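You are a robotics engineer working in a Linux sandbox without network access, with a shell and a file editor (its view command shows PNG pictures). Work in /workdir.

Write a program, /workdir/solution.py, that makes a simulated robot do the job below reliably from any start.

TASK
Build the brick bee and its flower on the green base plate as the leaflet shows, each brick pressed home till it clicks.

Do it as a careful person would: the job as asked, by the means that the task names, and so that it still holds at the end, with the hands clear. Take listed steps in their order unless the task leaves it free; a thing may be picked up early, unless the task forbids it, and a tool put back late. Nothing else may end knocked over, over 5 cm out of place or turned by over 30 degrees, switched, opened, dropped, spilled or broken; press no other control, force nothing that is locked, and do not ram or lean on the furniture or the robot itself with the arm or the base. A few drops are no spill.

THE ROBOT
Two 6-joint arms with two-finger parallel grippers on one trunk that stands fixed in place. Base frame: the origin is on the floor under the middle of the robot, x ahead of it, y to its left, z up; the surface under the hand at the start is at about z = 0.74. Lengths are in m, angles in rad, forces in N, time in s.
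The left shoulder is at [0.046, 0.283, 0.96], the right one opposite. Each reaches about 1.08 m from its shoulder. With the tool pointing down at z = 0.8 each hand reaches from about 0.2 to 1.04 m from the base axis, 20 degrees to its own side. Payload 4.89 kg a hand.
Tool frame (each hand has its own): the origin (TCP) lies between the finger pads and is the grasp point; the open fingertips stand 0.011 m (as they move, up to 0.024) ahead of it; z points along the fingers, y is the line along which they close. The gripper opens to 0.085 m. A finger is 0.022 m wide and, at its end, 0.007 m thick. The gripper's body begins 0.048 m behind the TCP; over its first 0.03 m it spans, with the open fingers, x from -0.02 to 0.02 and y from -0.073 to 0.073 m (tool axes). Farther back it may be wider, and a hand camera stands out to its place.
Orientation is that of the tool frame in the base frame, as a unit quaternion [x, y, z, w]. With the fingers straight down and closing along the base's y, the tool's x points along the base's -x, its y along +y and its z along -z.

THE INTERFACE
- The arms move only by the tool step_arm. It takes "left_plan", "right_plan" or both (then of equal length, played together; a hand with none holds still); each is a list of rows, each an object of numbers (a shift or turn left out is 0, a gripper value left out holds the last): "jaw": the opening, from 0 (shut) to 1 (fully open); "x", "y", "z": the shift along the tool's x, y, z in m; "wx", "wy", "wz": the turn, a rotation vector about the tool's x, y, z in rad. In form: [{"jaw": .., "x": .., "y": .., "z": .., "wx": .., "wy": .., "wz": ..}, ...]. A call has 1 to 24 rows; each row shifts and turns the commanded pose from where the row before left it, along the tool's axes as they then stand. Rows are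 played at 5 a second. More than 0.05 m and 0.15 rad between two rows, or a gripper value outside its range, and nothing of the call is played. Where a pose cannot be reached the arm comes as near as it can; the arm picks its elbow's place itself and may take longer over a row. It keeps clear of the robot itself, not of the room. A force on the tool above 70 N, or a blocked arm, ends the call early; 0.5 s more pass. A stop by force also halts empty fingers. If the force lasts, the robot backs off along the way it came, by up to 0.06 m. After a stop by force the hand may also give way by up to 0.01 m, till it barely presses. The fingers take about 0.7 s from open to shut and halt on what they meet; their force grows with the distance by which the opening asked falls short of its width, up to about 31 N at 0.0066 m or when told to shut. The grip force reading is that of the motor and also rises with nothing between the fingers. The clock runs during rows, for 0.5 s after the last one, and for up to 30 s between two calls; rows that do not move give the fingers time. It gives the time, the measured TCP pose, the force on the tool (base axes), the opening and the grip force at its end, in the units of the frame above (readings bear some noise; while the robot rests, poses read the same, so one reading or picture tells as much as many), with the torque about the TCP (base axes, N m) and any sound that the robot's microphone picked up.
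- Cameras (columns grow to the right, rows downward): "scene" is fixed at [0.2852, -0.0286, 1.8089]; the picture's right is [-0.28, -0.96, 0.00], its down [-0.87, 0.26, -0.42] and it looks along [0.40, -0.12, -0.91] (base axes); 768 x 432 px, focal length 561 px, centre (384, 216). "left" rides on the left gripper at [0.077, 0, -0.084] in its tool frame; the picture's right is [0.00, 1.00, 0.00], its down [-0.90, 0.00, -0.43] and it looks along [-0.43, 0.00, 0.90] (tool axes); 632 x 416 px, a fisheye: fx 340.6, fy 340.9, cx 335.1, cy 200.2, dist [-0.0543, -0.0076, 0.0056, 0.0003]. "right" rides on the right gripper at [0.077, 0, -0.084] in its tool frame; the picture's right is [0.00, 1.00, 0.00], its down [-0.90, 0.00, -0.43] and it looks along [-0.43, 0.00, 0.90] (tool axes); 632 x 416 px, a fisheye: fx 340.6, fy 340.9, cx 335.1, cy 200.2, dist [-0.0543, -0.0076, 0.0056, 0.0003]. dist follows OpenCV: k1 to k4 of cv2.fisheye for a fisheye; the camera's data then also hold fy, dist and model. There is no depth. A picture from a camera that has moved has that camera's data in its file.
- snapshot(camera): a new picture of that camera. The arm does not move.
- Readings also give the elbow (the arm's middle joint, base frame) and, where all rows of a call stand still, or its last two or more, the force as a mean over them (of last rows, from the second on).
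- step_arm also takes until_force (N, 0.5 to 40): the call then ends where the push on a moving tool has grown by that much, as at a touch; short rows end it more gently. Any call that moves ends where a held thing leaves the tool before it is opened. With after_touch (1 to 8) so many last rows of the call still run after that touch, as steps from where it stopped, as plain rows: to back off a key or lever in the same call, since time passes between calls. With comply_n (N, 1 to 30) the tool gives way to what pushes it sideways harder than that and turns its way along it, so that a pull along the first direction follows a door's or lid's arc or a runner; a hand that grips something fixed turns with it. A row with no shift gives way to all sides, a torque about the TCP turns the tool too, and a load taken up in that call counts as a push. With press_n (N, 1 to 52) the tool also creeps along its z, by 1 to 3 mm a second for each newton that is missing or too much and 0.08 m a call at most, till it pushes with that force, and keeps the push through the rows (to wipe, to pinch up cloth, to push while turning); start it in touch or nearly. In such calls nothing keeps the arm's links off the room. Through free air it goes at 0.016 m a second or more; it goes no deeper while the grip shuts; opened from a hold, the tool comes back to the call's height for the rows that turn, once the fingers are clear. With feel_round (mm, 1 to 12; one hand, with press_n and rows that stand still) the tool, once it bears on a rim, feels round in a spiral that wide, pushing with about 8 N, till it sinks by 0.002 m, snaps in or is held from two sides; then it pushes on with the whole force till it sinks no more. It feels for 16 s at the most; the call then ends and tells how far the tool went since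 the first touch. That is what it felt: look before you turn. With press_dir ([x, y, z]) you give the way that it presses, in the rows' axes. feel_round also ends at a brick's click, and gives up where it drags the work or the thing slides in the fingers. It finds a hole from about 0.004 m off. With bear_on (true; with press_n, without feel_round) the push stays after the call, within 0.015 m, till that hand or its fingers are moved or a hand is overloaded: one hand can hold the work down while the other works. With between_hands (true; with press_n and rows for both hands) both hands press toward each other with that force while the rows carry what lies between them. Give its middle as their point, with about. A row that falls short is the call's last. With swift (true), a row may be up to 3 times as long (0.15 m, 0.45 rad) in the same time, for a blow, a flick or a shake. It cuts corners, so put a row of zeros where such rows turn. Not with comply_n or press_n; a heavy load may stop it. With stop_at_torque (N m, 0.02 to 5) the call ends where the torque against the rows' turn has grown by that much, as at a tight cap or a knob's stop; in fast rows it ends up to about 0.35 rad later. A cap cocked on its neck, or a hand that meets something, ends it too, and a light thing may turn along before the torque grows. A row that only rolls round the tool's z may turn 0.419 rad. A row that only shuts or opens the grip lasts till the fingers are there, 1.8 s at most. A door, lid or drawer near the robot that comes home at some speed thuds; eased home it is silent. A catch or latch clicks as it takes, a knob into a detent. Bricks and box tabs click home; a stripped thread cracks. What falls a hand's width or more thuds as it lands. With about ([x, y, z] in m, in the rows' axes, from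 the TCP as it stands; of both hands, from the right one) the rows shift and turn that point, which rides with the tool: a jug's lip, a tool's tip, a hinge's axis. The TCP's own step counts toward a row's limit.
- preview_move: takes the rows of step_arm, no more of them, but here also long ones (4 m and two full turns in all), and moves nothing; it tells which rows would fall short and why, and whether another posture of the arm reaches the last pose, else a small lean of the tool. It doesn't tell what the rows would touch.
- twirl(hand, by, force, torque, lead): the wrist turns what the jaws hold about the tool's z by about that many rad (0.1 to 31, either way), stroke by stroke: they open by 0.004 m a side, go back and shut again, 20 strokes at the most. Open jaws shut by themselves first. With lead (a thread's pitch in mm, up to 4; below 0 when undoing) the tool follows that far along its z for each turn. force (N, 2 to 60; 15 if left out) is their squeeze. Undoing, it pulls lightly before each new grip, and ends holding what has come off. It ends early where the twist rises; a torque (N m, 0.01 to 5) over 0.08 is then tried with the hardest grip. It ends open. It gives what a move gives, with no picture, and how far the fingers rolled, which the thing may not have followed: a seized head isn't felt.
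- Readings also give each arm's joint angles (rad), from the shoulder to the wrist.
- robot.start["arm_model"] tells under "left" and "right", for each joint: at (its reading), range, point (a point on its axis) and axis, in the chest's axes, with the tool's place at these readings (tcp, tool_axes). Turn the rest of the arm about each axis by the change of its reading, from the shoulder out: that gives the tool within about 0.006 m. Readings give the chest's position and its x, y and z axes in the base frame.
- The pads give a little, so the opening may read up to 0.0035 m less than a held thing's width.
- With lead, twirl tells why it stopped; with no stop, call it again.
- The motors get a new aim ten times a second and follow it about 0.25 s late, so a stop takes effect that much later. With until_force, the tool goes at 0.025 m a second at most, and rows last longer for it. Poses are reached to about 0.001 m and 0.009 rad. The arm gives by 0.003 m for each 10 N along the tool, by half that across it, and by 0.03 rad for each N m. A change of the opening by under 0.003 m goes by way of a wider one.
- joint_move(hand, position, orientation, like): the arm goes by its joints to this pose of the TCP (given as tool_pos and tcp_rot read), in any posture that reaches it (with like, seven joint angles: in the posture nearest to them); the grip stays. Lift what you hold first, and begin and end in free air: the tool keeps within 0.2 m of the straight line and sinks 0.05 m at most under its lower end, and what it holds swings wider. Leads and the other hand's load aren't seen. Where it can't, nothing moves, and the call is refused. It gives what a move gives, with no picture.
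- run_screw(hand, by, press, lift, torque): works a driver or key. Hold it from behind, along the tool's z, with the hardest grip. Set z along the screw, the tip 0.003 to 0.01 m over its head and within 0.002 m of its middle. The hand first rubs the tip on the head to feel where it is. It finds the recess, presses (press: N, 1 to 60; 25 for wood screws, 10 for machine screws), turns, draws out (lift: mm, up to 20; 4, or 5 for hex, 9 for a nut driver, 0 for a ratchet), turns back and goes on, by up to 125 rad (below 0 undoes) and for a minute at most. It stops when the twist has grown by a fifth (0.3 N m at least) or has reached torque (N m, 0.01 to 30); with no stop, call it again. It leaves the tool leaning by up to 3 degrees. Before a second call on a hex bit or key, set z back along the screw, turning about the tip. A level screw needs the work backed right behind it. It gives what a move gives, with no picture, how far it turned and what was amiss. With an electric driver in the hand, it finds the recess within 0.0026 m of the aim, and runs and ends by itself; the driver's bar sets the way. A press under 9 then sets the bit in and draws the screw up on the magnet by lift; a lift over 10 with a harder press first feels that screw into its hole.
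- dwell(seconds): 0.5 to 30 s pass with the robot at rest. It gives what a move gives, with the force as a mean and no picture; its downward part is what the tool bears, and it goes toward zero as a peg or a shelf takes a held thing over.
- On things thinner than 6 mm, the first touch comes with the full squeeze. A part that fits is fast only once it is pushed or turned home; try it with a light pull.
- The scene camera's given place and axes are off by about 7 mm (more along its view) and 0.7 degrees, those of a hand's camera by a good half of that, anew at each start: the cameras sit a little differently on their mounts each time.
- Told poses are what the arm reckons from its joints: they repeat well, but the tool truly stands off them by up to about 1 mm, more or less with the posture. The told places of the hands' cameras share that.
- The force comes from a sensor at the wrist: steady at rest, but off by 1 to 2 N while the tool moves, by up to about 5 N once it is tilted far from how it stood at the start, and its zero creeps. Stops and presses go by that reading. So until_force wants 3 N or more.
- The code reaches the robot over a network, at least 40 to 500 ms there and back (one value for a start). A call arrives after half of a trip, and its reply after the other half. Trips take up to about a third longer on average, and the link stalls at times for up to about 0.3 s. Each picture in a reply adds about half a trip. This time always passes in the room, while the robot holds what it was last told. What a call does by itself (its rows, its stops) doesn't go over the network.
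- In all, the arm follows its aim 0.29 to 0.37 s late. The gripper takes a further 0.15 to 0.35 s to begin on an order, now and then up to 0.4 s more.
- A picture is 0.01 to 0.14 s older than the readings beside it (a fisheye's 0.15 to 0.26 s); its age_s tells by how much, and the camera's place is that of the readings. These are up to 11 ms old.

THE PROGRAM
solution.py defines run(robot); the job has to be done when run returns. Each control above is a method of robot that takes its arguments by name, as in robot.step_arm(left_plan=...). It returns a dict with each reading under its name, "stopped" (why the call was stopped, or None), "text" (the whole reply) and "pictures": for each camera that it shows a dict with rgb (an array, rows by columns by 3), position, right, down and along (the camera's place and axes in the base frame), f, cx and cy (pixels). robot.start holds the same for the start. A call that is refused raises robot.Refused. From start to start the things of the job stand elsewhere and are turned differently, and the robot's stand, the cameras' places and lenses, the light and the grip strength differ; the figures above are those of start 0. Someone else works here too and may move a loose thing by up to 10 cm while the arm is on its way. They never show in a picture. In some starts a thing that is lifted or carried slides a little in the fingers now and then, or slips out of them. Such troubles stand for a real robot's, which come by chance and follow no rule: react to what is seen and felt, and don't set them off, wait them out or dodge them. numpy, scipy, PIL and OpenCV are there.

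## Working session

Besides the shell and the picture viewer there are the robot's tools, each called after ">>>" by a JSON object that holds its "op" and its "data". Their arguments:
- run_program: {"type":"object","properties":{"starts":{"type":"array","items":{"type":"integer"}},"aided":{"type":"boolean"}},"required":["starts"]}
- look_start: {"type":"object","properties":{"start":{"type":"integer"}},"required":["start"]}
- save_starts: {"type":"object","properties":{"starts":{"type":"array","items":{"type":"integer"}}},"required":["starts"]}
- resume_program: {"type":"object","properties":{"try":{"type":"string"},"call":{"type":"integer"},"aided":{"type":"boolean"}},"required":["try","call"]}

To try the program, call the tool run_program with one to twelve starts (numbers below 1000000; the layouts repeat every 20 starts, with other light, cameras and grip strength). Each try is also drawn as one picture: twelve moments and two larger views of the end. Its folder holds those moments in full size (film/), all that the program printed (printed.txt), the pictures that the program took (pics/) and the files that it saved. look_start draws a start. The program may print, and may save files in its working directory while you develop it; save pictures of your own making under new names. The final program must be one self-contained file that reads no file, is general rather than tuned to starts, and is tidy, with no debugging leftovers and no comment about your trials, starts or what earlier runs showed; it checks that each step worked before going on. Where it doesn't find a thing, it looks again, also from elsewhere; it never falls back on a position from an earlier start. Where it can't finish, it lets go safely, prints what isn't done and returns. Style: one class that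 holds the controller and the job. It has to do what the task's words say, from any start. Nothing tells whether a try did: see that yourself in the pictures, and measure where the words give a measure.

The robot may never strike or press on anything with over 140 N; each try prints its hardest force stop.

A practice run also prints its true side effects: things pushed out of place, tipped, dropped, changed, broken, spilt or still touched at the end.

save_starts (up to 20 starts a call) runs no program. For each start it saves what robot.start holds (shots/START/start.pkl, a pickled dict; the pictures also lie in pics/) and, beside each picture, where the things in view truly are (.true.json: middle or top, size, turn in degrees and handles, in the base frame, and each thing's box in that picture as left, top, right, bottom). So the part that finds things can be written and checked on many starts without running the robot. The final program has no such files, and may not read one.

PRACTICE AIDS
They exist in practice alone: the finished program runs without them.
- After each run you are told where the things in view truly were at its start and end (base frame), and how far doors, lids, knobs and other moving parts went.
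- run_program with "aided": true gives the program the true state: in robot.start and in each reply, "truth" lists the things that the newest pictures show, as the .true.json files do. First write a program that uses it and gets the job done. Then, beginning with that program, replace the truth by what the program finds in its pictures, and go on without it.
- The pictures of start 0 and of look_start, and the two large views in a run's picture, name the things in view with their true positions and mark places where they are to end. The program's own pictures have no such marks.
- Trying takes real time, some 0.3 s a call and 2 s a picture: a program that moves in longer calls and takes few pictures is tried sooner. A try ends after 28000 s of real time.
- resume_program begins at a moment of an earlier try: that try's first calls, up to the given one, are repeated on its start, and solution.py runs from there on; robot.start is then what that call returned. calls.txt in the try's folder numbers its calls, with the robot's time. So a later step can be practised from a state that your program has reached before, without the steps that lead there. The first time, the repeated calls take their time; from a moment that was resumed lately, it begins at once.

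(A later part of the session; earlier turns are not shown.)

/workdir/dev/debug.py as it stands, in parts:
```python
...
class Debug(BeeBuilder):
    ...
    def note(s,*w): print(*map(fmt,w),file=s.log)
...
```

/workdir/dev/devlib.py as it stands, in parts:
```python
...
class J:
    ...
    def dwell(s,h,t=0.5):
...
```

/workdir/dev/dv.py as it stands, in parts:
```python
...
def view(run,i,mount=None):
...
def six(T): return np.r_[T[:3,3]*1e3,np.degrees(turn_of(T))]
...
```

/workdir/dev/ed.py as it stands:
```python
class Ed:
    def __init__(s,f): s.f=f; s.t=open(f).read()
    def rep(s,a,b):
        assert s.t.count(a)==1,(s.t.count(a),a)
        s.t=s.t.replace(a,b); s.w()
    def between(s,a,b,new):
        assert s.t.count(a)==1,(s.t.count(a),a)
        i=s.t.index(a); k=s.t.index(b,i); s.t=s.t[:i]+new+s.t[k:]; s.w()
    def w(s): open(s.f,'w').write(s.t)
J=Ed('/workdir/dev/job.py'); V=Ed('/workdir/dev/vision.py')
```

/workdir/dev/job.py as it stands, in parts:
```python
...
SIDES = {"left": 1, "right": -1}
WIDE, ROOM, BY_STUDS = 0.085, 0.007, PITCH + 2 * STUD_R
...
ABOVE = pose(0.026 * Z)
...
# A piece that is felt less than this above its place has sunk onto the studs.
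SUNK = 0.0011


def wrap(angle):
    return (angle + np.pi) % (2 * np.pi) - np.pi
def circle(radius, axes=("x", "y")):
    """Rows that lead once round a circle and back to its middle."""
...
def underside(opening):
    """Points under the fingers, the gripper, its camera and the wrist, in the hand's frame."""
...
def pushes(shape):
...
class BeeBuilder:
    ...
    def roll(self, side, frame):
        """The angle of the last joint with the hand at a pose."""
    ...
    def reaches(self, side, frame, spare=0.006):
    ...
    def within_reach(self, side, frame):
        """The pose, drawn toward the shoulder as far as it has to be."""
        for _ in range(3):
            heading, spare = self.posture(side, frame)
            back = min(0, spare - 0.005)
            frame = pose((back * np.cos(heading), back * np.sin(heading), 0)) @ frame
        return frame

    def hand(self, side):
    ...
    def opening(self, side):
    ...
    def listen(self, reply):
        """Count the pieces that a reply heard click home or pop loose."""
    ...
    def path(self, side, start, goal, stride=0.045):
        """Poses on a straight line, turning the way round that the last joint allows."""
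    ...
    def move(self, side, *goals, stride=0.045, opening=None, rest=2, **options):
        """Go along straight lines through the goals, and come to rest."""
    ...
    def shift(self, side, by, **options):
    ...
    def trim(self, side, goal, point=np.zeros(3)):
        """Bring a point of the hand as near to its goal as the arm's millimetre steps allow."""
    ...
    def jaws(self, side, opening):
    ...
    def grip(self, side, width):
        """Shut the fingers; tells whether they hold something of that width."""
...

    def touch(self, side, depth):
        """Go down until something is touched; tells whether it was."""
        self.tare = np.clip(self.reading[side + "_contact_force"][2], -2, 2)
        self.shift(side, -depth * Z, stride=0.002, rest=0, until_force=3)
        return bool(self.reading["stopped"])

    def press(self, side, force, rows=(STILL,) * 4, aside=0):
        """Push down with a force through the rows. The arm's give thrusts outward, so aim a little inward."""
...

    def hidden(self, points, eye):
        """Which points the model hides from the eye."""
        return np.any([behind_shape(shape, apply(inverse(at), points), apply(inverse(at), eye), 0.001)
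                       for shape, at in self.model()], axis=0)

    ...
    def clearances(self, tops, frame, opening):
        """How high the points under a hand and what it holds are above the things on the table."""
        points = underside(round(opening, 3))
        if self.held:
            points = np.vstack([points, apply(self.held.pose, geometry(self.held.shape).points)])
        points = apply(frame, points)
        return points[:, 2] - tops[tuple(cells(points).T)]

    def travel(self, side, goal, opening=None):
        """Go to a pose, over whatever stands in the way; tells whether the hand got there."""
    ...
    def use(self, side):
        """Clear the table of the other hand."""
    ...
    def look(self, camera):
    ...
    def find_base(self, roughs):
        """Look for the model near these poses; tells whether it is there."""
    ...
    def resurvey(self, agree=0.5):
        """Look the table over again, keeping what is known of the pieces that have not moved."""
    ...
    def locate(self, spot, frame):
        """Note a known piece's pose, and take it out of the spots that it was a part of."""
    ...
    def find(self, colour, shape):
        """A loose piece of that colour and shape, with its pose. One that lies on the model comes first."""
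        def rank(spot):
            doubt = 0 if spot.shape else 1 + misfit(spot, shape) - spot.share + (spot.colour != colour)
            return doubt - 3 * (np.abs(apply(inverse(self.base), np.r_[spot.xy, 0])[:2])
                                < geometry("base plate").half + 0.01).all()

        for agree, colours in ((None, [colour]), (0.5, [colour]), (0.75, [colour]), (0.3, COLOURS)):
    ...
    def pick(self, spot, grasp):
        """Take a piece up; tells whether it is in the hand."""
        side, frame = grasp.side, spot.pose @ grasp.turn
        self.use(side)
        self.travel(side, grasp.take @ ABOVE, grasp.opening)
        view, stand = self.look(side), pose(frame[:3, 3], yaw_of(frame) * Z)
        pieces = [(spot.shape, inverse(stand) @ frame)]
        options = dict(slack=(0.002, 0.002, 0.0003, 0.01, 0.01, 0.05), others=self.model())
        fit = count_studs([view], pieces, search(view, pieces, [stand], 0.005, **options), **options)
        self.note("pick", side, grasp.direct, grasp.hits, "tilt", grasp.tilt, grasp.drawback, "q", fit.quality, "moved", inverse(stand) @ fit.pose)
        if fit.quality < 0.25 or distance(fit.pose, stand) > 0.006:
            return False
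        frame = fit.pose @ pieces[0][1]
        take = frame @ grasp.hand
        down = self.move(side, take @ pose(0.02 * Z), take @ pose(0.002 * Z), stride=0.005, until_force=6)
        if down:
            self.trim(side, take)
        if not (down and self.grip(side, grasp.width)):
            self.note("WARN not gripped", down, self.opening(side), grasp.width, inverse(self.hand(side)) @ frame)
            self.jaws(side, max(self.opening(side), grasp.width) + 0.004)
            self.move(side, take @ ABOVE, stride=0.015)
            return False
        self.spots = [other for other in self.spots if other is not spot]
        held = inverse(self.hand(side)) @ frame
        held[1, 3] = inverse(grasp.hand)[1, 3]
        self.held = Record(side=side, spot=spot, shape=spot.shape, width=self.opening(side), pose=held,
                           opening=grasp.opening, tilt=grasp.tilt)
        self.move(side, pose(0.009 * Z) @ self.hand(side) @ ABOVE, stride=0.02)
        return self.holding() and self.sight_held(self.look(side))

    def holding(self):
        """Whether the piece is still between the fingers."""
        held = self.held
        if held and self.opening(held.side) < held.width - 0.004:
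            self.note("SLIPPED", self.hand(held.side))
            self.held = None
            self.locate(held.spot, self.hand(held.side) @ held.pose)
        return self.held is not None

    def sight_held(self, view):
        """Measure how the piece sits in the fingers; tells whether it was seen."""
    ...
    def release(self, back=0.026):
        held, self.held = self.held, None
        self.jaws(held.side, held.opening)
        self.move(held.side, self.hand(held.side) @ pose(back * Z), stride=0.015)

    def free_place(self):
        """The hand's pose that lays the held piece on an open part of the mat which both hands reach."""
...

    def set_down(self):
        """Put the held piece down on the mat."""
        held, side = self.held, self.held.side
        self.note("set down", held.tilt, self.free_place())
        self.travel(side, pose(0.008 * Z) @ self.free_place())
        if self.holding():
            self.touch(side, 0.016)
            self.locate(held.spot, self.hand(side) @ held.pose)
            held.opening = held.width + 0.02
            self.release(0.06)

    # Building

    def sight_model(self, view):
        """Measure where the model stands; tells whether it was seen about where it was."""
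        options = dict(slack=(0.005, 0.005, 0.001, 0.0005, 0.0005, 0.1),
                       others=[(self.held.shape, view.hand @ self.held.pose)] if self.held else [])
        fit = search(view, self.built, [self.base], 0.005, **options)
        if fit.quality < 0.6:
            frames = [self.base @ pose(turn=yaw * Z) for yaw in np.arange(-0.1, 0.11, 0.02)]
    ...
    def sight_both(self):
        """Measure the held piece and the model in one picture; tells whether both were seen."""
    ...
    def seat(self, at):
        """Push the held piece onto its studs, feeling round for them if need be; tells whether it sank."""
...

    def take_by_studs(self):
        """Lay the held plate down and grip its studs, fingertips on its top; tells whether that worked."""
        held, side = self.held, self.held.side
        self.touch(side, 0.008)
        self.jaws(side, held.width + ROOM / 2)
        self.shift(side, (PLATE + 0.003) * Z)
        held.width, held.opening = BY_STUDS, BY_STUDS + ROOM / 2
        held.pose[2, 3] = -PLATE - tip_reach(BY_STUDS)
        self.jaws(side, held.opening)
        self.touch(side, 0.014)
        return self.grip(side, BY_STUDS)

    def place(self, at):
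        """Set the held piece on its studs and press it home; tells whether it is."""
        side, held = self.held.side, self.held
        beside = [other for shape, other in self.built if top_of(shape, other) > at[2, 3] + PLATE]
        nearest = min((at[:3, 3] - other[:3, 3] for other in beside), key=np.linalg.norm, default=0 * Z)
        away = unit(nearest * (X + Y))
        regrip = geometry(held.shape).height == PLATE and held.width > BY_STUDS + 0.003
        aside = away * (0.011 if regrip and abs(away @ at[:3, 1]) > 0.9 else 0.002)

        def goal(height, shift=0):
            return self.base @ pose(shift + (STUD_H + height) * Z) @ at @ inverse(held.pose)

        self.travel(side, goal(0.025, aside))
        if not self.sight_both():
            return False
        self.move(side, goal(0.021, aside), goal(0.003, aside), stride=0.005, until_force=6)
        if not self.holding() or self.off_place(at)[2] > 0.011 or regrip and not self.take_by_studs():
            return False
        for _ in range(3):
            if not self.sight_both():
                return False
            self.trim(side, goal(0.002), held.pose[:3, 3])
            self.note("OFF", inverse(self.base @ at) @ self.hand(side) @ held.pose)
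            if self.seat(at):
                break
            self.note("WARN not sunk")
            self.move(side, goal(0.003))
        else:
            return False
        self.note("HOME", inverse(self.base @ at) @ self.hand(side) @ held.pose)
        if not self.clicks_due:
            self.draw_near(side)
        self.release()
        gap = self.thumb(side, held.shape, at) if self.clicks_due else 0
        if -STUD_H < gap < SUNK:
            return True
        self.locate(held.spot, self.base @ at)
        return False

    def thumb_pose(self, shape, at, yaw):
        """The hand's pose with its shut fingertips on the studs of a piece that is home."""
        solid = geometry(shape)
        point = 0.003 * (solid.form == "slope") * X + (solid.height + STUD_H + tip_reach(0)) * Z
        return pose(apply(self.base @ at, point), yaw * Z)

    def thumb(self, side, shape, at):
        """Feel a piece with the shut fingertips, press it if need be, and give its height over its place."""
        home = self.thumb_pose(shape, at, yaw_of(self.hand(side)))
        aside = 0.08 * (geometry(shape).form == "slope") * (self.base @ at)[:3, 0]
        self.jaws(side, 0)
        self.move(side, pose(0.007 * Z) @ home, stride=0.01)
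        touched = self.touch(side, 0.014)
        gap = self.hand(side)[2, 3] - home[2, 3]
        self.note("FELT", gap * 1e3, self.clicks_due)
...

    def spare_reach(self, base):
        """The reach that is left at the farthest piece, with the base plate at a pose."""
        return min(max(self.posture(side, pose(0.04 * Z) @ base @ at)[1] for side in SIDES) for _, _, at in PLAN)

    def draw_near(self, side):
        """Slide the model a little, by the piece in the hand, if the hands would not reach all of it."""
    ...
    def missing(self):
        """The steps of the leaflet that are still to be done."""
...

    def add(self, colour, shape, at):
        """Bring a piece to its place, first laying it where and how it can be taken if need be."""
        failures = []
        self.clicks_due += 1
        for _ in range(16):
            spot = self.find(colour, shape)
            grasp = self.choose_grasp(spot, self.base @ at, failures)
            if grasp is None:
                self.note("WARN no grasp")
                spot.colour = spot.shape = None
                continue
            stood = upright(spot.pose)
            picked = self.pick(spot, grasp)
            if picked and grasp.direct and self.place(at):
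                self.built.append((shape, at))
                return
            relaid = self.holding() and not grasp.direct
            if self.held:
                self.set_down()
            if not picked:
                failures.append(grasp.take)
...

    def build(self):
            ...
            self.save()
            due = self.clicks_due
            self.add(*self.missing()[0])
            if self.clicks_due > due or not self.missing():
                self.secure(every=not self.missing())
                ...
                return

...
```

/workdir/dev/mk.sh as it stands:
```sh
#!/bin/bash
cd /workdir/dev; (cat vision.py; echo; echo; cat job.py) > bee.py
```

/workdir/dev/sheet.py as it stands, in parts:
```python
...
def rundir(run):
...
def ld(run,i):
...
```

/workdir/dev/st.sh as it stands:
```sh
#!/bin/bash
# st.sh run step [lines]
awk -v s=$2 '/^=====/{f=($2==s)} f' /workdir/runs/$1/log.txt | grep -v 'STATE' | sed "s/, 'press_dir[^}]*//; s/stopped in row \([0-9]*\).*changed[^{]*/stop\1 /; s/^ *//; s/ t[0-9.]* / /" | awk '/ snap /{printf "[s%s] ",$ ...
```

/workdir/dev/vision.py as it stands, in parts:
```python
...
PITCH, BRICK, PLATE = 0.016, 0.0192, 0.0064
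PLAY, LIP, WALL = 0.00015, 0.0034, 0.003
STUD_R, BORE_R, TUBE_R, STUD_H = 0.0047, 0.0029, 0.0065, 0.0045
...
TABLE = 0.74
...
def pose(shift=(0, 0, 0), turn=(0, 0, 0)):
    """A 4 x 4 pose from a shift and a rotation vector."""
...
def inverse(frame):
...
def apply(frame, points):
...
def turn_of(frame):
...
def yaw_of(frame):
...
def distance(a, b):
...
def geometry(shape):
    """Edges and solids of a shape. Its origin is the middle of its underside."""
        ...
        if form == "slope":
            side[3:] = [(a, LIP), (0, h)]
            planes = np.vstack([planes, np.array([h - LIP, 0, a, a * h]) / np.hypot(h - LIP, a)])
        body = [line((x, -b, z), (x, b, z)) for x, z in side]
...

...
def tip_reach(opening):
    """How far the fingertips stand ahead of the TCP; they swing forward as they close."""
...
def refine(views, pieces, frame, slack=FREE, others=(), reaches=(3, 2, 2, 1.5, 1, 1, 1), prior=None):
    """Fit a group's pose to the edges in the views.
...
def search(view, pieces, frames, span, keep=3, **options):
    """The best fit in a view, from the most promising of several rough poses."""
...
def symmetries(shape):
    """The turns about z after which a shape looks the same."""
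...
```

```bash
cd /workdir/dev; ./st.sh 021_start68 16 1,75 | cut -c1-150
```

```text
===== 16 black 2x2 plate
#459 l n9 [0.572, -0.2696, 0.8204] F [-0.2, 0.3, 0.6] o 0.0847   
[s117] #461 l n10 [0.5705, -0.2776, 0.8189] F [0.4, 0.7, 0.5] o 0.0847   
[s118] examine black [35.52 33.62] -> black 2x2 plate 0.7177 274 <565.40 -274.70 749.57 | -0.0 0.1 71.0> tilt 0
#463 l n4 [0.5657, -0.2751, 0.7993] F [0.5, 0.5, 0.9] o 0.0385   
[s119] pick left True [0, 0, 0] tilt 0 0 q 0.6248 moved <0.59 0.09 -0.25 | 0.2 0.1 -0.1>
#465 l n9 [0.5659, -0.2748, 0.7757] F [0.2, 0.1, 1.0] o 0.0385 {'until_force': 6}  
#466 l n3 [0.566, -0.2751, 0.7738] F [0.3, 0.2, 0.7] o 0.0385   
#467 l n1 [0.566, -0.2751, 0.7738] F [0.3, 0.3, 0.7] o 0.0315   
#468 l n4 [0.5657, -0.2749, 0.8088] F [0.0, 0.2, 0.3] o 0.0315   
[s120] held q 0.6477 <0.89 -0.09 -0.00 | 0.0 -0.0 0.0> free 0.6849 <1.40 0.20 -0.58 | 1.9 -0.9 0.5> 
#470 l n11 [0.7289, -0.1083, 0.8794] F [-0.1, 0.2, 0.3] o 0.0315   
[s121] held q 0.5324 <0.81 -0.54 0.01 | 0.0 -0.0 -0.5> free 0.5475 <1.39 -0.39 -0.63 | 1.4 -0.6 0.1> 
model q 0.6437 <-4.31 -1.09 -0.11 | 0.0 0.0 0.1>
#472 l n9 [0.7268, -0.1033, 0.8587] F [0.1, 0.5, 0.9] o 0.0315 {'until_force': 6}  
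#473 l n5 [0.7268, -0.1032, 0.8547] F [0.2, -0.1, 1.4] o 0.0315 {'until_force': 3} stop5 
#474 l n1 [0.7268, -0.1032, 0.8547] F [0.1, 0.0, 1.0] o 0.0347   
#475 l n3 [0.7266, -0.1031, 0.8637] F [0.4, 0.0, 0.1] o 0.0347   
#476 l n1 [0.7266, -0.1031, 0.8637] F [0.2, 0.2, 0.3] o 0.0287   
#477 l n8 [0.7267, -0.1033, 0.8606] F [0.1, 0.4, 1.4] o 0.0287 {'until_force': 3} stop5 
#478 l n1 [0.7258, -0.1039, 0.864] F [-3.6, -1.0, 7.0] o 0.0088   {'heard': 'pop'}
SLIPPED <725.80 -103.90 864.00 | -0.3 -0.2 -72.3>
TROUBLE
#479 l n2 [0.7281, -0.1029, 0.8924] F [1.3, -0.4, -0.8] o 0.0  stopped in row 2 (left hand): the held thing left the tool; the commanded pose is now t
#480 l n16 [0.4579, 0.4197, 1.0185] F [0.1, -0.1, 0.1] o 0.0851   
[s122] #482 l n9 [0.4604, 0.14, 1.0209] F [0.0, 0.3, 0.4] o 0.0851   
[s123] #484 l n6 [0.6408, 0.1398, 1.0193] F [0.0, 0.1, 0.2] o 0.0851   
[s124] #486 l n6 [0.8196, 0.1398, 1.0202] F [-0.3, 0.4, 0.1] o 0.0851   
[s125] #488 l n9 [0.8191, 0.4197, 1.0199] F [0.0, -0.4, 0.3] o 0.0851   
[s126] #490 l n6 [0.6398, 0.4194, 1.0212] F [0.1, -0.1, 0.2] o 0.0851   
[s127] #492 l n9 [0.4212, 0.6005, 1.0198] F [0.0, 0.2, -0.1] o 0.0851   
#493 r n1 [0.4179, -0.5985, 1.0203] F [1.3, -0.1, 0.2] o 0.0   
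#494 r n7 [0.4593, -0.4194, 1.0202] F [1.4, -0.2, 0.4] o 0.0851   
[s128] #496 r n9 [0.4594, -0.1407, 1.019] F [0.9, -0.1, 0.2] o 0.0851   
[s129] #498 r n7 [0.6406, -0.1405, 1.0194] F [1.4, -0.5, 0.2] o 0.0851   
[s130] #500 r n6 [0.8199, -0.141, 1.0193] F [1.4, -0.1, 0.2] o 0.0851   
[s131] #502 r n9 [0.82, -0.4203, 1.0207] F [1.3, 0.1, 0.5] o 0.0851   
[s132] #504 r n7 [0.6396, -0.4195, 1.0191] F [1.6, 0.2, 0.0] o 0.0851   
[s133] #506 r n9 [0.4199, -0.6005, 1.0206] F [1.5, -0.1, 0.6] o 0.0851   
[s134] #508 r n15 [0.7368, -0.1336, 0.8958] F [1.5, -0.6, 0.0] o 0.0851   
[s135] base q 0.5278 <-1.37 1.55 -0.12 | -0.2 0.4 0.2>
#510 r n6 [0.7322, -0.1016, 0.8995] F [1.3, -0.2, 0.3] o 0.0851   
[s136] #512 r n10 [0.7332, -0.1105, 0.901] F [1.1, 0.5, 0.0] o 0.0851   
[s137] examine black [35.52 33.62] -> black 2x2 plate 0.6541 225.8 <733.11 -101.79 828.62 | -4.0 13.9 17.7> tilt 14
#514 r n9 [0.7464, -0.0982, 0.8829] F [1.6, 0.0, 0.3] o 0.0287   
[s138] pick right True [0, 0, 0] tilt 0 2.5 q 0.5953 moved <-0.31 0.16 -0.07 | -0.0 -0.2 0.0>
#516 r n9 [0.7398, -0.099, 0.8599] F [1.3, 0.1, 0.2] o 0.0287 {'until_force': 6}  
#517 r n3 [0.7401, -0.1005, 0.8579] F [1.9, 0.2, 0.4] o 0.0287   
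#518 r n3 [0.7399, -0.0992, 0.858] F [1.5, -0.1, 0.3] o 0.0287   
#519 r n1 [0.74, -0.0994, 0.8583] F [1.5, -1.0, 1.0] o 0.0252   
#520 r n4 [0.7464, -0.0973, 0.8921] F [1.2, 0.5, -1.2] o 0.0252   
[s139] held q 0.5913 <0.49 0.12 -0.06 | 0.0 -0.0 -0.1> free 0.5771 <1.54 0.11 -1.51 | 0.1 -0.4 -0.2> 
#522 r n14 [0.7266, -0.1029, 0.8864] F [1.3, -0.3, -1.2] o 0.0252   
[s140] held q 0.5875 <-0.56 0.22 -0.19 | -0.0 0.0 -0.1> free 0.5941 <0.17 0.16 -1.32 | -0.2 -0.3 -0.1> 
model q 0.1234 <11.53 -7.60 0.03 | -0.0 0.0 -2.3>
set down 0 <600.05 -148.30 780.14 | 0.0 0.0 0.0>
#524 r n14 [0.6036, -0.1464, 0.8553] F [-1.6, -0.6, 4.2] o 0.0252  stopped in row 13 (right hand): the force on the tool passed its limit at 77 N (the
#525 r n9 [0.6037, -0.1465, 0.8553] F [1.4, 1.0, 1.2] o 0.0252 {'until_force': 3} stop3 {'stops so far': '1, the hardest at 77 N'}
#526 r n1 [0.6046, -0.1471, 0.8554] F [1.3, 0.0, 0.4] o 0.0455   {'stops so far': '1, the hardest at 77 N'}
#527 r n7 [0.6044, -0.1469, 0.9149] F [0.9, -0.3, 0.1] o 0.0455   {'stops so far': '1, the hardest at 77 N'}
TROUBLE
#528 r n14 [0.4188, -0.6, 1.0191] F [1.3, 0.1, 0.2] o 0.0455   {'stops so far': '1, the hardest at 77 N'}
#529 l n1 [0.4211, 0.6003, 1.0195] F [0.1, -0.2, 0.1] o 0.0851   {'stops so far': '1, the hardest at 77 N'}
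#530 l n7 [0.4599, 0.4198, 1.0201] F [-0.2, 0.3, 0.1] o 0.0851   {'stops so far': '1, the hardest at 77 N'}
[s141] #532 l n9 [0.4616, 0.1394, 1.0204] F [0.1, 0.4, 0.0] o 0.0851   {'stops so far': '1, the hardest at 77 N'}
[s142] #534 l n6 [0.6405, 0.1402, 1.0192] F [0.0, 0.0, -0.2] o 0.0851   {'stops so far': '1, the hardest at 77 N'}
[s143] #536 l n6 [0.8193, 0.1408, 1.0204] F [-0.2, 0.0, 0.3] o 0.0851   {'stops so far': '1, the hardest at 77 N'}
[s144] #538 l n9 [0.8198, 0.4198, 1.0193] F [0.0, -0.3, -0.1] o 0.0851   {'stops so far': '1, the hardest at 77 N'}
[s145] #540 l n6 [0.6397, 0.4206, 1.0204] F [-0.2, 0.3, 0.1] o 0.0851   {'stops so far': '1, the hardest at 77 N'}
[s146] #542 l n9 [0.4203, 0.6002, 1.019] F [0.0, -0.6, 0.3] o 0.0851   {'stops so far': '1, the hardest at 77 N'}
#543 r n1 [0.4189, -0.6, 1.0192] F [1.4, -0.3, 0.1] o 0.0455   {'stops so far': '1, the hardest at 77 N'}
#544 r n7 [0.4598, -0.4197, 1.0195] F [1.4, 0.1, -0.1] o 0.0851   {'stops so far': '1, the hardest at 77 N'}
[s147] #546 r n9 [0.4598, -0.1396, 1.0203] F [0.8, -0.3, 0.3] o 0.0851   {'stops so far': '1, the hardest at 77 N'}
[s148] #548 r n7 [0.6402, -0.1412, 1.02] F [1.0, 0.1, 0.1] o 0.0851   {'stops so far': '1, the hardest at 77 N'}
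[s149] #550 r n6 [0.8194, -0.1395, 1.0188] F [1.5, 0.1, 0.5] o 0.0851   {'stops so far': '1, the hardest at 77 N'}
```

```bash
cd /workdir/dev; ./st.sh 021_start87 18 8,62 | cut -c1-150; python3 seats.py 021 | tail -30
```

```text
[s157] held q 0.6297 <0.64 0.38 0.07 | -0.0 0.1 0.5> free 0.6314 <0.40 0.29 0.29 | -0.3 0.3 0.5> 
#576 l n13 [0.709, 0.0319, 0.8849] F [-0.2, -0.2, 0.2] o 0.0315   
[s158] held q 0.3983 <0.20 0.41 0.04 | -0.0 0.0 -0.1> free 0.5192 <1.44 0.39 -4.11 | -0.2 4.1 -0.4> SLID
model q 0.6713 <1.39 1.20 0.22 | -0.0 0.0 -0.4>
#578 l n8 [0.7103, 0.031, 0.8667] F [-0.2, 1.1, -0.4] o 0.0315 {'until_force': 6}  
[s159] held q 0.5254 <-0.18 -0.06 0.01 | -0.0 -0.0 0.6> free 0.5235 <-0.91 -0.34 0.78 | -0.4 -0.1 0.4> 
model q 0.6915 <-0.10 -0.13 0.01 | -0.0 -0.0 -0.0>
#580 l n3 [0.71, 0.028, 0.866] F [-0.2, 0.7, -0.1] o 0.0315   
#581 l n3 [0.711, 0.0278, 0.8658] F [-0.3, 0.7, 0.0] o 0.0315   
OFF <-0.65 -0.17 6.23 | -0.1 0.3 0.3>
#582 l n6 [0.7107, 0.0276, 0.8595] F [-0.2, 0.1, 0.9] o 0.0315 {'until_force': 3} stop6 
#583 l n8 [0.7108, 0.0277, 0.8593] F [-2.2, 2.8, 23.8] o 0.0315 {'press_n': 23.0}  
#584 l n8 [0.7108, 0.0275, 0.8595] F [-0.1, 0.0, 2.4] o 0.0315 {'press_n': 2.0}  
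HOME <-0.96 0.16 -0.09 | -0.1 0.5 0.3>
#585 l n1 [0.7108, 0.0274, 0.8594] F [0.0, 0.1, -0.2] o 0.0385   
#586 l n4 [0.7116, 0.0253, 0.8853] F [0.3, 0.0, -0.2] o 0.0385   
#587 l n1 [0.7116, 0.0253, 0.8852] F [-0.3, 0.1, -0.1] o 0.0   
#588 l n4 [0.7059, 0.0387, 0.8748] F [0.4, 0.1, 0.2] o 0.0   
#589 l n8 [0.7056, 0.0383, 0.8658] F [0.3, 0.0, 0.0] o 0.0 {'until_force': 3} stop8 
FELT -2.178 1
#590 l n8 [0.7042, 0.039, 0.8619] F [-4.7, -0.3, 38.3] o 0.0 {'press_n': 36.2}  {'heard': 'click'}
THUMB -6.078 0 
#591 l n8 [0.7052, 0.0386, 0.8625] F [-0.6, 0.6, 2.8] o 0.0 {'press_n': 2.2}  
#592 l n4 [0.7064, 0.0387, 0.8761] F [0.1, 0.4, 0.1] o 0.0   
TROUBLE
#593 l n2 [0.7053, 0.0379, 0.9396] F [-0.2, 0.4, -0.5] o 0.0   
#594 l n17 [0.4596, 0.4198, 1.0205] F [0.1, 0.3, -0.2] o 0.0853   
[s160] #596 l n9 [0.4607, 0.1399, 1.0216] F [-0.3, 0.7, -0.1] o 0.0853   
[s161] #598 l n6 [0.6403, 0.1407, 1.0189] F [-0.6, -0.1, -0.1] o 0.0853   
[s162] #600 l n6 [0.82, 0.1405, 1.0201] F [-0.6, 0.5, -0.4] o 0.0853   
[s163] #602 l n9 [0.8189, 0.4203, 1.0217] F [-0.3, 0.0, -0.2] o 0.0853   
[s164] #604 l n6 [0.6406, 0.419, 1.0193] F [-0.6, -0.2, 0.3] o 0.0853   
[s165] #606 l n9 [0.4193, 0.5989, 1.018] F [0.1, 0.1, 0.1] o 0.0853   
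#607 r n1 [0.4213, -0.601, 1.0194] F [0.0, -0.2, -1.0] o 0.0285   
#608 r n7 [0.4597, -0.4196, 1.0202] F [0.4, -0.1, -0.8] o 0.0853   
[s166] #610 r n9 [0.4588, -0.1398, 1.0212] F [0.1, 0.0, -0.6] o 0.0853   
[s167] #612 r n7 [0.6398, -0.1414, 1.0193] F [0.4, -0.3, -1.3] o 0.0853   
[s168] #614 r n7 [0.8197, -0.1391, 1.0199] F [0.8, 0.1, -0.7] o 0.0853   
[s169] #616 r n9 [0.8196, -0.4202, 1.0207] F [0.3, -0.4, -0.6] o 0.0853   
[s170] #618 r n6 [0.6403, -0.4191, 1.0198] F [0.9, 0.3, -0.7] o 0.0853   
[s171] #620 r n9 [0.4201, -0.5999, 1.0206] F [0.0, -0.4, -0.6] o 0.0853   
[s172] #622 l n18 [0.7257, 0.0072, 0.9061] F [-0.4, 0.6, -0.2] o 0.0853   
[s173] base q 0.5832 <-3.21 0.38 -0.84 | 0.1 0.1 0.3>
#624 l n6 [0.7145, 0.0388, 0.8939] F [0.4, 0.1, -0.3] o 0.0853   
[s174] #626 l n10 [0.7143, 0.0312, 0.8932] F [-0.2, 0.9, 0.2] o 0.0853   
[s175] examine brown [36.05 32.30] -> brown sloped brick 0.6151 152.2 <708.09 31.72 819.64 | 0.9 -0.6 113.5> tilt 1
#628 l n7 [0.7091, 0.0276, 0.882] F [-0.3, 0.1, 0.2] o 0.0387   
[s176] pick left True [0, 14, 0] tilt 0 2.5 q 0.4384 moved <-0.20 -0.05 -0.00 | 0.0 -0.0 0.1>
#630 l n9 [0.709, 0.0277, 0.8577] F [-0.3, 0.1, 0.2] o 0.0387 {'until_force': 6}  
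#631 l n3 [0.7088, 0.0289, 0.8556] F [-0.4, -0.2, 0.1] o 0.0385   
#632 l n3 [0.7088, 0.0289, 0.8556] F [-0.3, 0.0, -0.2] o 0.0385   
#633 l n3 [0.7086, 0.0268, 0.8558] F [-0.2, 0.0, 0.0] o 0.0387   
#634 l n1 [0.7087, 0.027, 0.856] F [0.6, 0.7, 0.2] o 0.032   
#635 l n4 [0.7085, 0.0273, 0.8904] F [-0.4, 0.0, -2.0] o 0.032   
[s177] held q 0.3746 <-0.22 0.52 0.04 | 0.0 -0.0 0.5> free 0.3726 <0.07 0.58 0.38 | 0.1 -0.0 0.7> 
10 (0.3 0.4) t4.4 25:3.4 w6:2.2 25:-1.0* |
11 (0.2 -0.4) t3.0 23:2.3 w5:1.4 23:-1.8* |
12 (-0.2 0.1) t3.1 22:-0.4*, pop |* -0.0>-0.8
13 (-0.2 -0.2) t3.2 23:-0.9* |
14 (0.3 0.2) t3.4 29:-0.5* |
15 (0.1 0.8) t2.8 30:-0.5* |
16 (-0.0 -0.3) t2.3 24:1.6 w6:1.8 16:-2.4* |
17 (-0.5 -0.1) t2.8 23:-0.6* |
18 (0.1 -0.3) t2.0 23:-3.8 |* -0.9>-2.2
19 (-0.2 -0.5) t4.4 16:4.0 w4:-0.4* 16:-0.5 |
20 (-0.6 -0.6) t2.5 16:2.1 w6:2.1 16:2.0 w3:-1.5 15:-2.1* |
-- /021_start87
 1 (-0.2 -0.3) t2.5 30:-0.9* |
 2 (0.6 0.4) t4.4 31:3.6 w3:2.6 30:-0.6 |* -0.3>-0.8
 3 (-0.2 -0.1) t3.5 21:0.2* |
 4 (-0.1 -0.4) t3.2 24:-0.1* |
 5 (-1.2 0.1) t3.2 29:-0.6* |
 6 (-0.2 -0.4) t3.2 22:-0.4* |
 7 (-0.0 0.3) t2.4 23:-0.8* |
 8 (-0.1 -0.5) t3.3 22:-0.0**pop |* -0.3>-1.0
 9 (-0.3 0.5) t3.7 23:3.3 w4:2.2 23:-1.0**pop |* -0.5>-1.1
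10 (0.0 -0.3) t4.2 22:3.7 w5:2.7 23:-0.3* |
11 (-0.4 -0.1) t2.6 23:2.3 w4:1.6 22:-1.7* |
12 (-0.2 0.2) t3.6 22:-0.6* |
13 (-0.4 0.3) t2.9 23:-1.1* |
14 (0.2 -0.0) t3.5 29:-0.3* |
15 (0.2 0.1) t3.2 30:-0.2* |
16 (-0.6 -0.2) t3.2 23:-0.3* |
17 (0.2 0.5) t3.5 21:3.5 w4:2.4 23:-0.6* |
18 (-0.7 -0.2) t-0.1 24:-0.3 |* -2.2>-6.1
```

```bash
cd /workdir/dev; cp job.py job_v3.py; cp vision.py vision_v3.py; cat > e7.py <<'E'
from ed import *
V.rep("PLAY, LIP, WALL = 0.00015, 0.0034, 0.003","PLAY, WALL = 0.00015, 0.003")
V.rep("[(a, LIP), (0, h)]","[(a, PLATE), (0, h)]")
V.rep("np.array([h - LIP, 0, a, a * h]) / np.hypot(h - LIP, a)","np.array([h - PLATE, 0, a, a * h]) / np.hypot(h - PLATE, a)")

J.rep('''        self.move(side, pose(0.009 * Z) @ self.hand(side) @ ABOVE, stride=0.02)
        return self.holding() and self.sight_held(self.look(side))
''','''        if self.on_model(spot) and self.sticks(side):
            self.note("WARN sticks")
            self.let_go()
            return False
        self.move(side, pose(0.009 * Z) @ take @ ABOVE, stride=0.02)
        return self.holding() and self.sight_held(self.look(side))

    def sticks(self, side):
        """Lift the held piece a little; tells whether the model's weight hangs on it."""
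        self.shift(side, 0.008 * Z, stride=0.003)
        return self.held.free - self.weigh(side) > 0.6
''')
J.rep('''        frame = fit.pose @ pieces[0][1]
        take = frame @ grasp.hand
''','''        frame = fit.pose @ pieces[0][1]
        take, empty = frame @ grasp.hand, self.weigh(side) if self.on_model(spot) else None
''')
J.rep('''        if self.on_model(spot) and self.sticks(side):
            self.note("WARN sticks")
            self.let_go()
            return False
''','''        if empty is not None:
            self.shift(side, 0.008 * Z, stride=0.003)
            self.note("load", empty - self.weigh(side))
            if empty - self.weigh(side) > PIECE_WEIGHT:
                self.note("WARN sticks")
                self.lay_down(0.01)
                return False
''')
J.between("    def sticks(self","    def holding(","")
J.rep('''SUNK = 0.0011
''','''SUNK = 0.0011
# If a lifted piece pulls harder than this, in N, the model hangs on it.
PIECE_WEIGHT = 0.6
''')
J.rep('''    def touch(self, side, depth):''','''    def weigh(self, side):
        """The upward force on a resting hand."""
        self.reading = self.listen(self.robot.dwell(seconds=2))
        return self.reading[side + "_contact_force"][2]

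    def touch(self, side, depth):''')
J.rep('''    def hidden(self, points, eye):''','''    def on_model(self, spot):
        return (np.abs(apply(inverse(self.base), np.r_[spot.xy, 0])[:2]) < geometry("base plate").half + 0.01).all()

    def hidden(self, points, eye):''')
J.rep('''            return doubt - 3 * (np.abs(apply(inverse(self.base), np.r_[spot.xy, 0])[:2])
                                < geometry("base plate").half + 0.01).all()
''','''            return doubt - 3 * self.on_model(spot)
''')
J.between("    def set_down(self):","    # Building",'''    def lay_down(self, depth, back=0.026):
        """Lower the held piece until it rests on something, and leave it there."""
        if self.holding():
            self.touch(self.held.side, depth)
            self.locate(self.held.spot, self.hand(self.held.side) @ self.held.pose)
            self.release(back)

    def set_aside(self):
        """Put the held piece down on the mat."""
        self.note("set down", self.held.tilt, self.free_place())
        self.travel(self.held.side, pose(0.02 * Z) @ self.free_place())
        self.held.opening = self.held.width + 0.02
        self.lay_down(0.028, 0.06)

''')
J.rep("                self.set_down()","                self.set_aside()")
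J.between("    def take_by_studs(self):","    def place(self",'''    def take_by_studs(self):
        """Lay the held plate down and grip its studs, fingertips on its top; tells whether that worked."""
        held, side = self.held, self.held.side
        self.touch(side, 0.008)
        self.jaws(side, held.width + ROOM / 2)
        rise = held.pose[2, 3] + PLATE + tip_reach(BY_STUDS)
        self.shift(side, (max(rise, PLATE) + 0.002) * Z)
        self.jaws(side, BY_STUDS + 0.0016)
        self.touch(side, 0.014)
        held.width, held.opening = BY_STUDS, BY_STUDS + ROOM / 2
        held.pose[2, 3] -= rise
        if self.grip(side, BY_STUDS):
            return True
        self.note("WARN studs missed")
        self.locate(held.spot, self.hand(side) @ held.pose)
        self.release()
        return False

''')
J.between("        for _ in range(3):\n            if not self.sight_both():","    def spare_reach(",'''        if not self.sight_both():
            return False
        for again in (True, True, False):
            self.trim(side, goal(0.002), held.pose[:3, 3])
            self.note("OFF", inverse(self.base @ at) @ self.hand(side) @ held.pose)
            if self.seat(at) or not again:
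                break
            self.note("WARN not sunk")
            self.move(side, goal(0.003))
            if not self.sight_both() and not self.held:
                return False
        self.note("HOME", inverse(self.base @ at) @ self.hand(side) @ held.pose)
        if not self.clicks_due:
            self.draw_near(side)
        self.release()
        if not self.clicks_due or self.is_home(self.thumb(side, held.shape, at)):
            return True
        self.locate(held.spot, self.base @ at)
        return False

    def is_home(self, gap):
        """Whether a piece that was felt so high over its place is home."""
        return -STUD_H < gap < SUNK or not self.clicks_due

    def thumb_pose(self, shape, at, yaw):
        """The hand's pose with its shut fingertips on the studs of a piece that is home."""
        return pose(apply(self.base @ at, (geometry(shape).height + STUD_H + tip_reach(0)) * Z), yaw * Z)

    def thumb(self, side, shape, at):
        """Feel a piece with the shut fingertips, press it if need be, and give its height over its place."""
        home = self.thumb_pose(shape, at, yaw_of(self.hand(side)))
        aside = 0.12 * (geometry(shape).form == "slope") * (self.base @ at)[:3, 0]
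        self.jaws(side, 0)
        self.move(side, pose(0.011 * Z) @ home, stride=0.01)
        touched = self.touch(side, 0.018)
        gap = self.hand(side)[2, 3] - home[2, 3]
        self.note("FELT", gap * 1e3, self.clicks_due)
        for radius in (0, 0.0016, 0.0024, 0.003):
            if not touched or gap > 2 * STUD_H or gap < SUNK and not self.clicks_due:
                break
            if gap > SUNK and radius:
                self.press(side, 6, circle(radius))
            self.press(side, pushes(shape)[1], circle(10 * radius, ("wx", "wy")), aside)
            gap = self.hand(side)[2, 3] - home[2, 3]
            self.note("THUMB", gap * 1e3, self.clicks_due, "WARN" * bool(self.clicks_due or gap > SUNK))
            self.press(side, 2, aside=aside)
        self.shift(side, 0.015 * Z, stride=0.01)
        return gap

    def thumb_over(self, shape, at):
        """Bring a hand over a piece's place if it lies open from above, and give that hand."""
        homes = [self.thumb_pose(shape, at, yaw_of(self.base @ at) + turn) for turn in (0, np.pi)]
        ways = [(10 * distance(self.hand(side), home) + abs(self.roll(side, home)), side, home)
                for side, home in product(SIDES, homes) if self.reaches(side, home)
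                and not self.hidden(apply(home, underside(0) + 0.003 * Z), apply(home, 10 * Z)).any()]
        if not ways:
            return None
        _, side, home = min(ways, key=lambda way: way[0])
        self.use(side)
        self.travel(side, pose(0.014 * Z) @ home, 0.004)
        return side

    def secure(self, every):
        """Thumb the pieces that lie open from above: every one, or till no click is missing."""
        if not self.find_base([self.base]):
            self.resurvey()
        for shape, at in self.built[:0:-1]:
            side = (every or self.clicks_due) and self.thumb_over(shape, at)
            self.note("secure", shape, side, "WARN" * bool(side and not every))
            if side and self.thumb(side, shape, at) < -STUD_H:
                self.built = [piece for piece in self.built if piece[1] is not at]
                self.clicks_due = max(0, self.clicks_due - 1)

    def lies_in_place(self, spot, at):
        """Whether a piece lies so near to its place that it may have caught on the studs."""
        offs = [inverse(self.base @ at) @ spot.pose @ turn for turn in symmetries(spot.shape)]
        return any(np.abs(off[:3, 3]).max() < 0.0075 and np.abs(turn_of(off)).max() < 0.3 for off in offs)

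''')
J.between("    def add(self, colour","            grasp = self.choose_grasp",'''    def add(self, colour, shape, at):
        """Bring a piece to its place, first laying it where and how it can be taken if need be."""
        failures, thumbed = [], False
        self.clicks_due += 1
        for _ in range(16):
            spot = self.find(colour, shape)
            thumbed = not thumbed and self.lies_in_place(spot, at)
            if thumbed:
                self.note("WARN lies in place")
                side = self.thumb_over(shape, at)
                if side and self.is_home(self.thumb(side, shape, at)):
                    self.spots = [other for other in self.spots if other is not spot]
                    return
                spot.shape = None
                continue
''')
J.rep('''                self.built.append((shape, at))
                return
''','''                return
''')
J.rep('''            due = self.clicks_due
            self.add(*self.missing()[0])
''','''            due, (colour, shape, at) = self.clicks_due, self.missing()[0]
            self.add(colour, shape, at)
            self.built.append((shape, at))
''')
J.rep('''        if self.held:
            self.touch(self.held.side, self.hand(self.held.side)[2, 3] - TABLE)
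            self.release()
''','''        if self.held:
            self.lay_down(self.hand(self.held.side)[2, 3] - TABLE)
''')
E
python3 e7.py && ./mk.sh && python3 -c "import bee" && cat > t14.py <<'E'
from dv import *
for run in [(21,s) for s in (76,81,50,62,87,68)]:
    for l in open(rundir(run)+'/log.txt'):
        if ' snap ' in l: i=int(l.split()[-1])
        if l.startswith('pick '): H=None
        if l.startswith('held q') and ld(run,i)['held'][0]=='sloped brick':
            v=view(run,i); P=[('sloped brick',I)]
            if H is None: H=v.d['held'][1]
            f=v.hand@H
            fit=search(v,P,[f],0.002,prior=f,slack=(0.001,0.001,0.0003,0.004,0.004,0.03))
            sl=refine([v],P,fit.pose,(0.002,0.002,0.002,0.05,0.05,0.05))
            print(run[1],i,'%.2f'%fit.quality,six(inverse(f)@fit.pose)[[0,1,5]],'%.2f dm %.0f'%(sl.quality,sl.merit-fit.merit),six(inverse(f)@sl.pose)[[0,2,4]],'was',l.split()[2],'SLID'*('SLID' in l))
            H=inverse(v.hand)@fit.pose
E
python3 t14.py; grep -h "not sunk" ../runs/02*/log.txt | wc -l; cat stub.py exp.py
```

```text
76 86 0.58 [ 0.41 -0.13 -0.66] 0.71 dm 15 [-0.83 -0.03  3.14] was 0.6456 
76 87 0.50 [ 0.43  0.09 -0.14] 0.67 dm 22 [-0.45 -0.32  2.81] was 0.5771 
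76 88 0.52 [0.1  0.26 0.07] 0.66 dm 18 [-1.58  0.77  3.08] was 0.5649 
76 130 0.57 [ 0.32 -0.31 -0.08] 0.58 dm 3 [ 0.34  0.35 -1.13] was 0.5047 
76 131 0.52 [0.39 0.34 0.45] 0.54 dm 3 [ 0.77  0.04 -1.15] was 0.4326 
76 132 0.42 [-0.18 -0.06 -0.37] 0.44 dm 5 [ 0.02 -0.04 -1.  ] was 0.2633 SLID
81 92 0.62 [-0.3  -0.66 -0.86] 0.63 dm 1 [-0.2  -0.11 -1.18] was 0.5951 
81 94 0.69 [ 0.16 -0.63 -1.08] 0.70 dm 1 [ 0.63 -0.18 -2.19] was 0.6425 
81 95 0.71 [0.17 0.46 0.27] 0.71 dm 1 [ 0.6   0.12 -1.43] was 0.6403 
81 96 0.72 [-0.13 -0.1   0.21] 0.72 dm -1 [ 0.51  0.79 -0.65] was 0.6513 
81 138 0.47 [ 1.06 -0.4  -1.43] 0.56 dm 11 [-0.01  0.98  1.69] was 0.4367 SLID
81 139 0.60 [-0.69 -0.35 -0.71] 0.66 dm 8 [-1.47  0.38  1.16] was 0.59 
81 140 0.63 [ 0.32  0.08 -0.  ] 0.67 dm 5 [ 0.49 -0.42  0.4 ] was 0.6059 
50 82 0.66 [ 0.39  0.2  -0.48] 0.66 dm -0 [-0.31  0.6   1.14] was 0.5866 
50 83 0.63 [0.52 0.09 0.11] 0.62 dm -1 [-0.08  0.55  0.81] was 0.5213 
50 84 0.59 [-0.3  -0.07 -0.27] 0.58 dm -1 [-1.29  1.07  0.99] was 0.4927 
50 130 0.56 [ 0.24 -0.3   0.19] 0.57 dm 0 [0.19 0.11 0.08] was 0.5003 
50 131 0.46 [-0.13  0.12  0.03] 0.46 dm 1 [-0.26  0.11  0.37] was 0.3739 
50 132 0.42 [-0.31 -0.13 -0.19] 0.43 dm 1 [ 0.96 -1.57 -0.36] was 0.3992 
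62 100 0.62 [ 0.57 -0.5  -0.01] 0.63 dm 1 [ 0.41  0.42 -0.26] was 0.5421 
62 101 0.52 [ 0.42  0.1  -0.33] 0.52 dm 1 [ 0.34  0.28 -0.28] was 0.4518 
62 102 0.54 [-0.39  0.01 -0.22] 0.54 dm -1 [-1.    0.83  0.22] was 0.4695 
62 148 0.62 [ 0.47 -0.68  0.05] 0.62 dm 1 [ 0.49  0.2  -0.44] was 0.5657 
62 149 0.55 [0.02 0.1  0.07] 0.56 dm 2 [ 0.58 -0.58 -0.64] was 0.4682 
62 150 0.54 [0.14 0.12 0.08] 0.56 dm 3 [ 1.63 -1.66 -0.75] was 0.4422 SLID
87 88 0.68 [0.21 0.07 0.7 ] 0.68 dm -0 [ 0.12  0.32 -0.39] was 0.6568 
87 89 0.64 [ 0.23 -0.15 -0.63] 0.65 dm 3 [ 0.5  -0.26 -0.42] was 0.6414 
87 90 0.65 [-0.05  0.47  0.08] 0.63 dm -2 [-0.27  0.46 -0.29] was 0.6382 
87 157 0.64 [0.6  0.39 0.64] 0.65 dm 1 [ 0.5  -0.1   0.58] was 0.6297 
87 158 0.50 [ 0.06  0.4  -0.1 ] 0.53 dm 3 [-0.66  0.67  0.96] was 0.3983 SLID
87 159 0.57 [ 0.12 -0.38  0.3 ] 0.58 dm 1 [ 0.73 -1.13  0.43] was 0.5254 
87 177 0.44 [-0.29  0.47  0.22] 0.44 dm 0 [-0.33 -0.15 -0.3 ] was 0.3746 
87 178 0.45 [ 0.13 -0.27  0.43] 0.45 dm -0 [ 0.15 -0.03 -0.08] was 0.3966 
68 86 0.66 [-0.49 -0.07 -0.23] 0.66 dm 0 [-0.78 -0.94 -1.17] was 0.6202 
68 87 0.59 [ 0.46 -0.12  0.45] 0.60 dm 2 [ 0.25 -0.77 -0.79] was 0.5281 
68 88 0.64 [ 0.41  0.24 -0.09] 0.63 dm -1 [0.89 1.   0.73] was 0.5846 
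0
import sys; sys.path.insert(0,'/workdir/dev')
from debug import *
def run(robot):
    Debug(robot).run()
from debug import *
class Exp(Debug):
    def show(s,side,tag):
        r=s.reading; h=s.hand(side)
        print(tag,fmt(h),'F',r[side+'_contact_force'],'M',r[side+'_moment'],r.get('heard') or '',(r['stopped'] or '')[:40])
    def pr(s,side,f,tag='',rows=(STILL,)*8,lean=(0,0,0),**k):
        d=unit(np.array(lean)-Z)@s.hand(side)[:3,:3]*FLIP
        s.play(side,list(rows),press_n=float(f),press_dir=d.round(4).tolist(),**k); s.show(side,tag+' p%g'%f)
```

```bash
cd /workdir/dev; cat > e8.py <<'E'
from ed import *
J.rep("        self.jaws(held.side, held.opening)\n        self.move(held.side","        self.jaws(held.side, max(held.opening, self.opening(held.side) + 0.003))\n        self.move(held.side")
E
python3 e8.py && ./mk.sh; ls ../runs/021_start68/state4*; cat > ../solution.py <<'E'
import sys; sys.path.insert(0,'/workdir/dev')
from debug import *
def run(robot):
    d=Debug(robot,'/workdir/runs/021_start68/state478.pkl',survey=True)
    d.clicks_due-=1
    d.run()
E
```

```text
../runs/021_start68/state429.pkl
../runs/021_start68/state458.pkl
../runs/021_start68/state478.pkl
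```

>>> {"op": "resume_program", "data": {"try": "021_start68", "call": 479}}

```text
start 68: the program ran to its end; ended at 1149 s after 180 calls; force stops 0; side effects: none; picture: runs/022_start68/film.png
truly, at the start (base frame, m): green base plate middle [0.745, -0.144, 0.754], turned 109.0 degrees; black two-by-four brick middle [0.536, -0.423, 0.761], turned -151.0 degrees; black two-by-four brick middle [0.801, 0.066, 0.761], turned 168.0 degrees; light green round brick middle [0.592, -0.49, 0.761], turned 166.0 degrees; pink round brick middle [0.607, -0.412, 0.761], turned -168.0 degrees; black two-by-eight building plate middle [0.742, 0.265, 0.754], turned -150.0 degrees; yellow two-by-two brick middle [0.676, -0.519, 0.761], turned 28.0 degrees; black two-by-two brick middle [0.659, -0.269, 0.761], turned -68.0 degrees; yellow two-by-two brick middle [0.624, 0.048, 0.761], turned -41.0 degrees; brown two-by-two brick middle [0.512, -0.173, 0.761], turned -81.0 degrees; yellow two-by-two sloped brick middle [0.743, -0.347, 0.761], turned -143.0 degrees; black two-by-two brick middle [0.767, 0.125, 0.761], turned -36.0 degrees; yellow two-by-two brick middle [0.615, 0.15, 0.761], turned -174.0 degrees; brown two-by-two brick middle [0.493, -0.051, 0.756], turned 82.0 degrees; white two-by-six building plate middle [0.597, -0.131, 0.754], turned 89.0 degrees; white two-by-six building plate middle [0.644, 0.401, 0.745], turned -6.0 degrees
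truly, at the end (base frame, m): green base plate middle [0.736, -0.136, 0.754], turned 107.0 degrees; black two-by-four brick middle [0.722, -0.09, 0.767], turned -163.0 degrees; black two-by-four brick middle [0.74, -0.151, 0.767], turned -163.0 degrees; light green round brick middle [0.723, -0.206, 0.767], turned 107.0 degrees; pink round brick middle [0.724, -0.206, 0.786], turned 107.0 degrees; black two-by-eight building plate middle [0.731, -0.12, 0.78], turned 107.0 degrees; yellow two-by-two brick middle [0.736, -0.136, 0.812], turned -73.0 degrees; yellow two-by-two brick middle [0.736, -0.136, 0.793], turned -73.0 degrees; brown two-by-two brick middle [0.745, -0.166, 0.793], turned -163.0 degrees; yellow two-by-two sloped brick middle [0.717, -0.074, 0.812], turned 107.0 degrees; black two-by-two brick middle [0.727, -0.105, 0.793], turned -73.0 degrees; yellow two-by-two brick middle [0.717, -0.074, 0.793], turned 107.0 degrees; brown two-by-two brick middle [0.745, -0.166, 0.812], turned 17.0 degrees; white two-by-six building plate middle [0.736, -0.136, 0.825], turned 17.0 degrees; white two-by-six building plate middle [0.727, -0.105, 0.825], turned 17.0 degrees; black two-by-two building plate middle [0.727, -0.105, 0.831], turned -73.0 degrees
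The bee and its flower are built.
```

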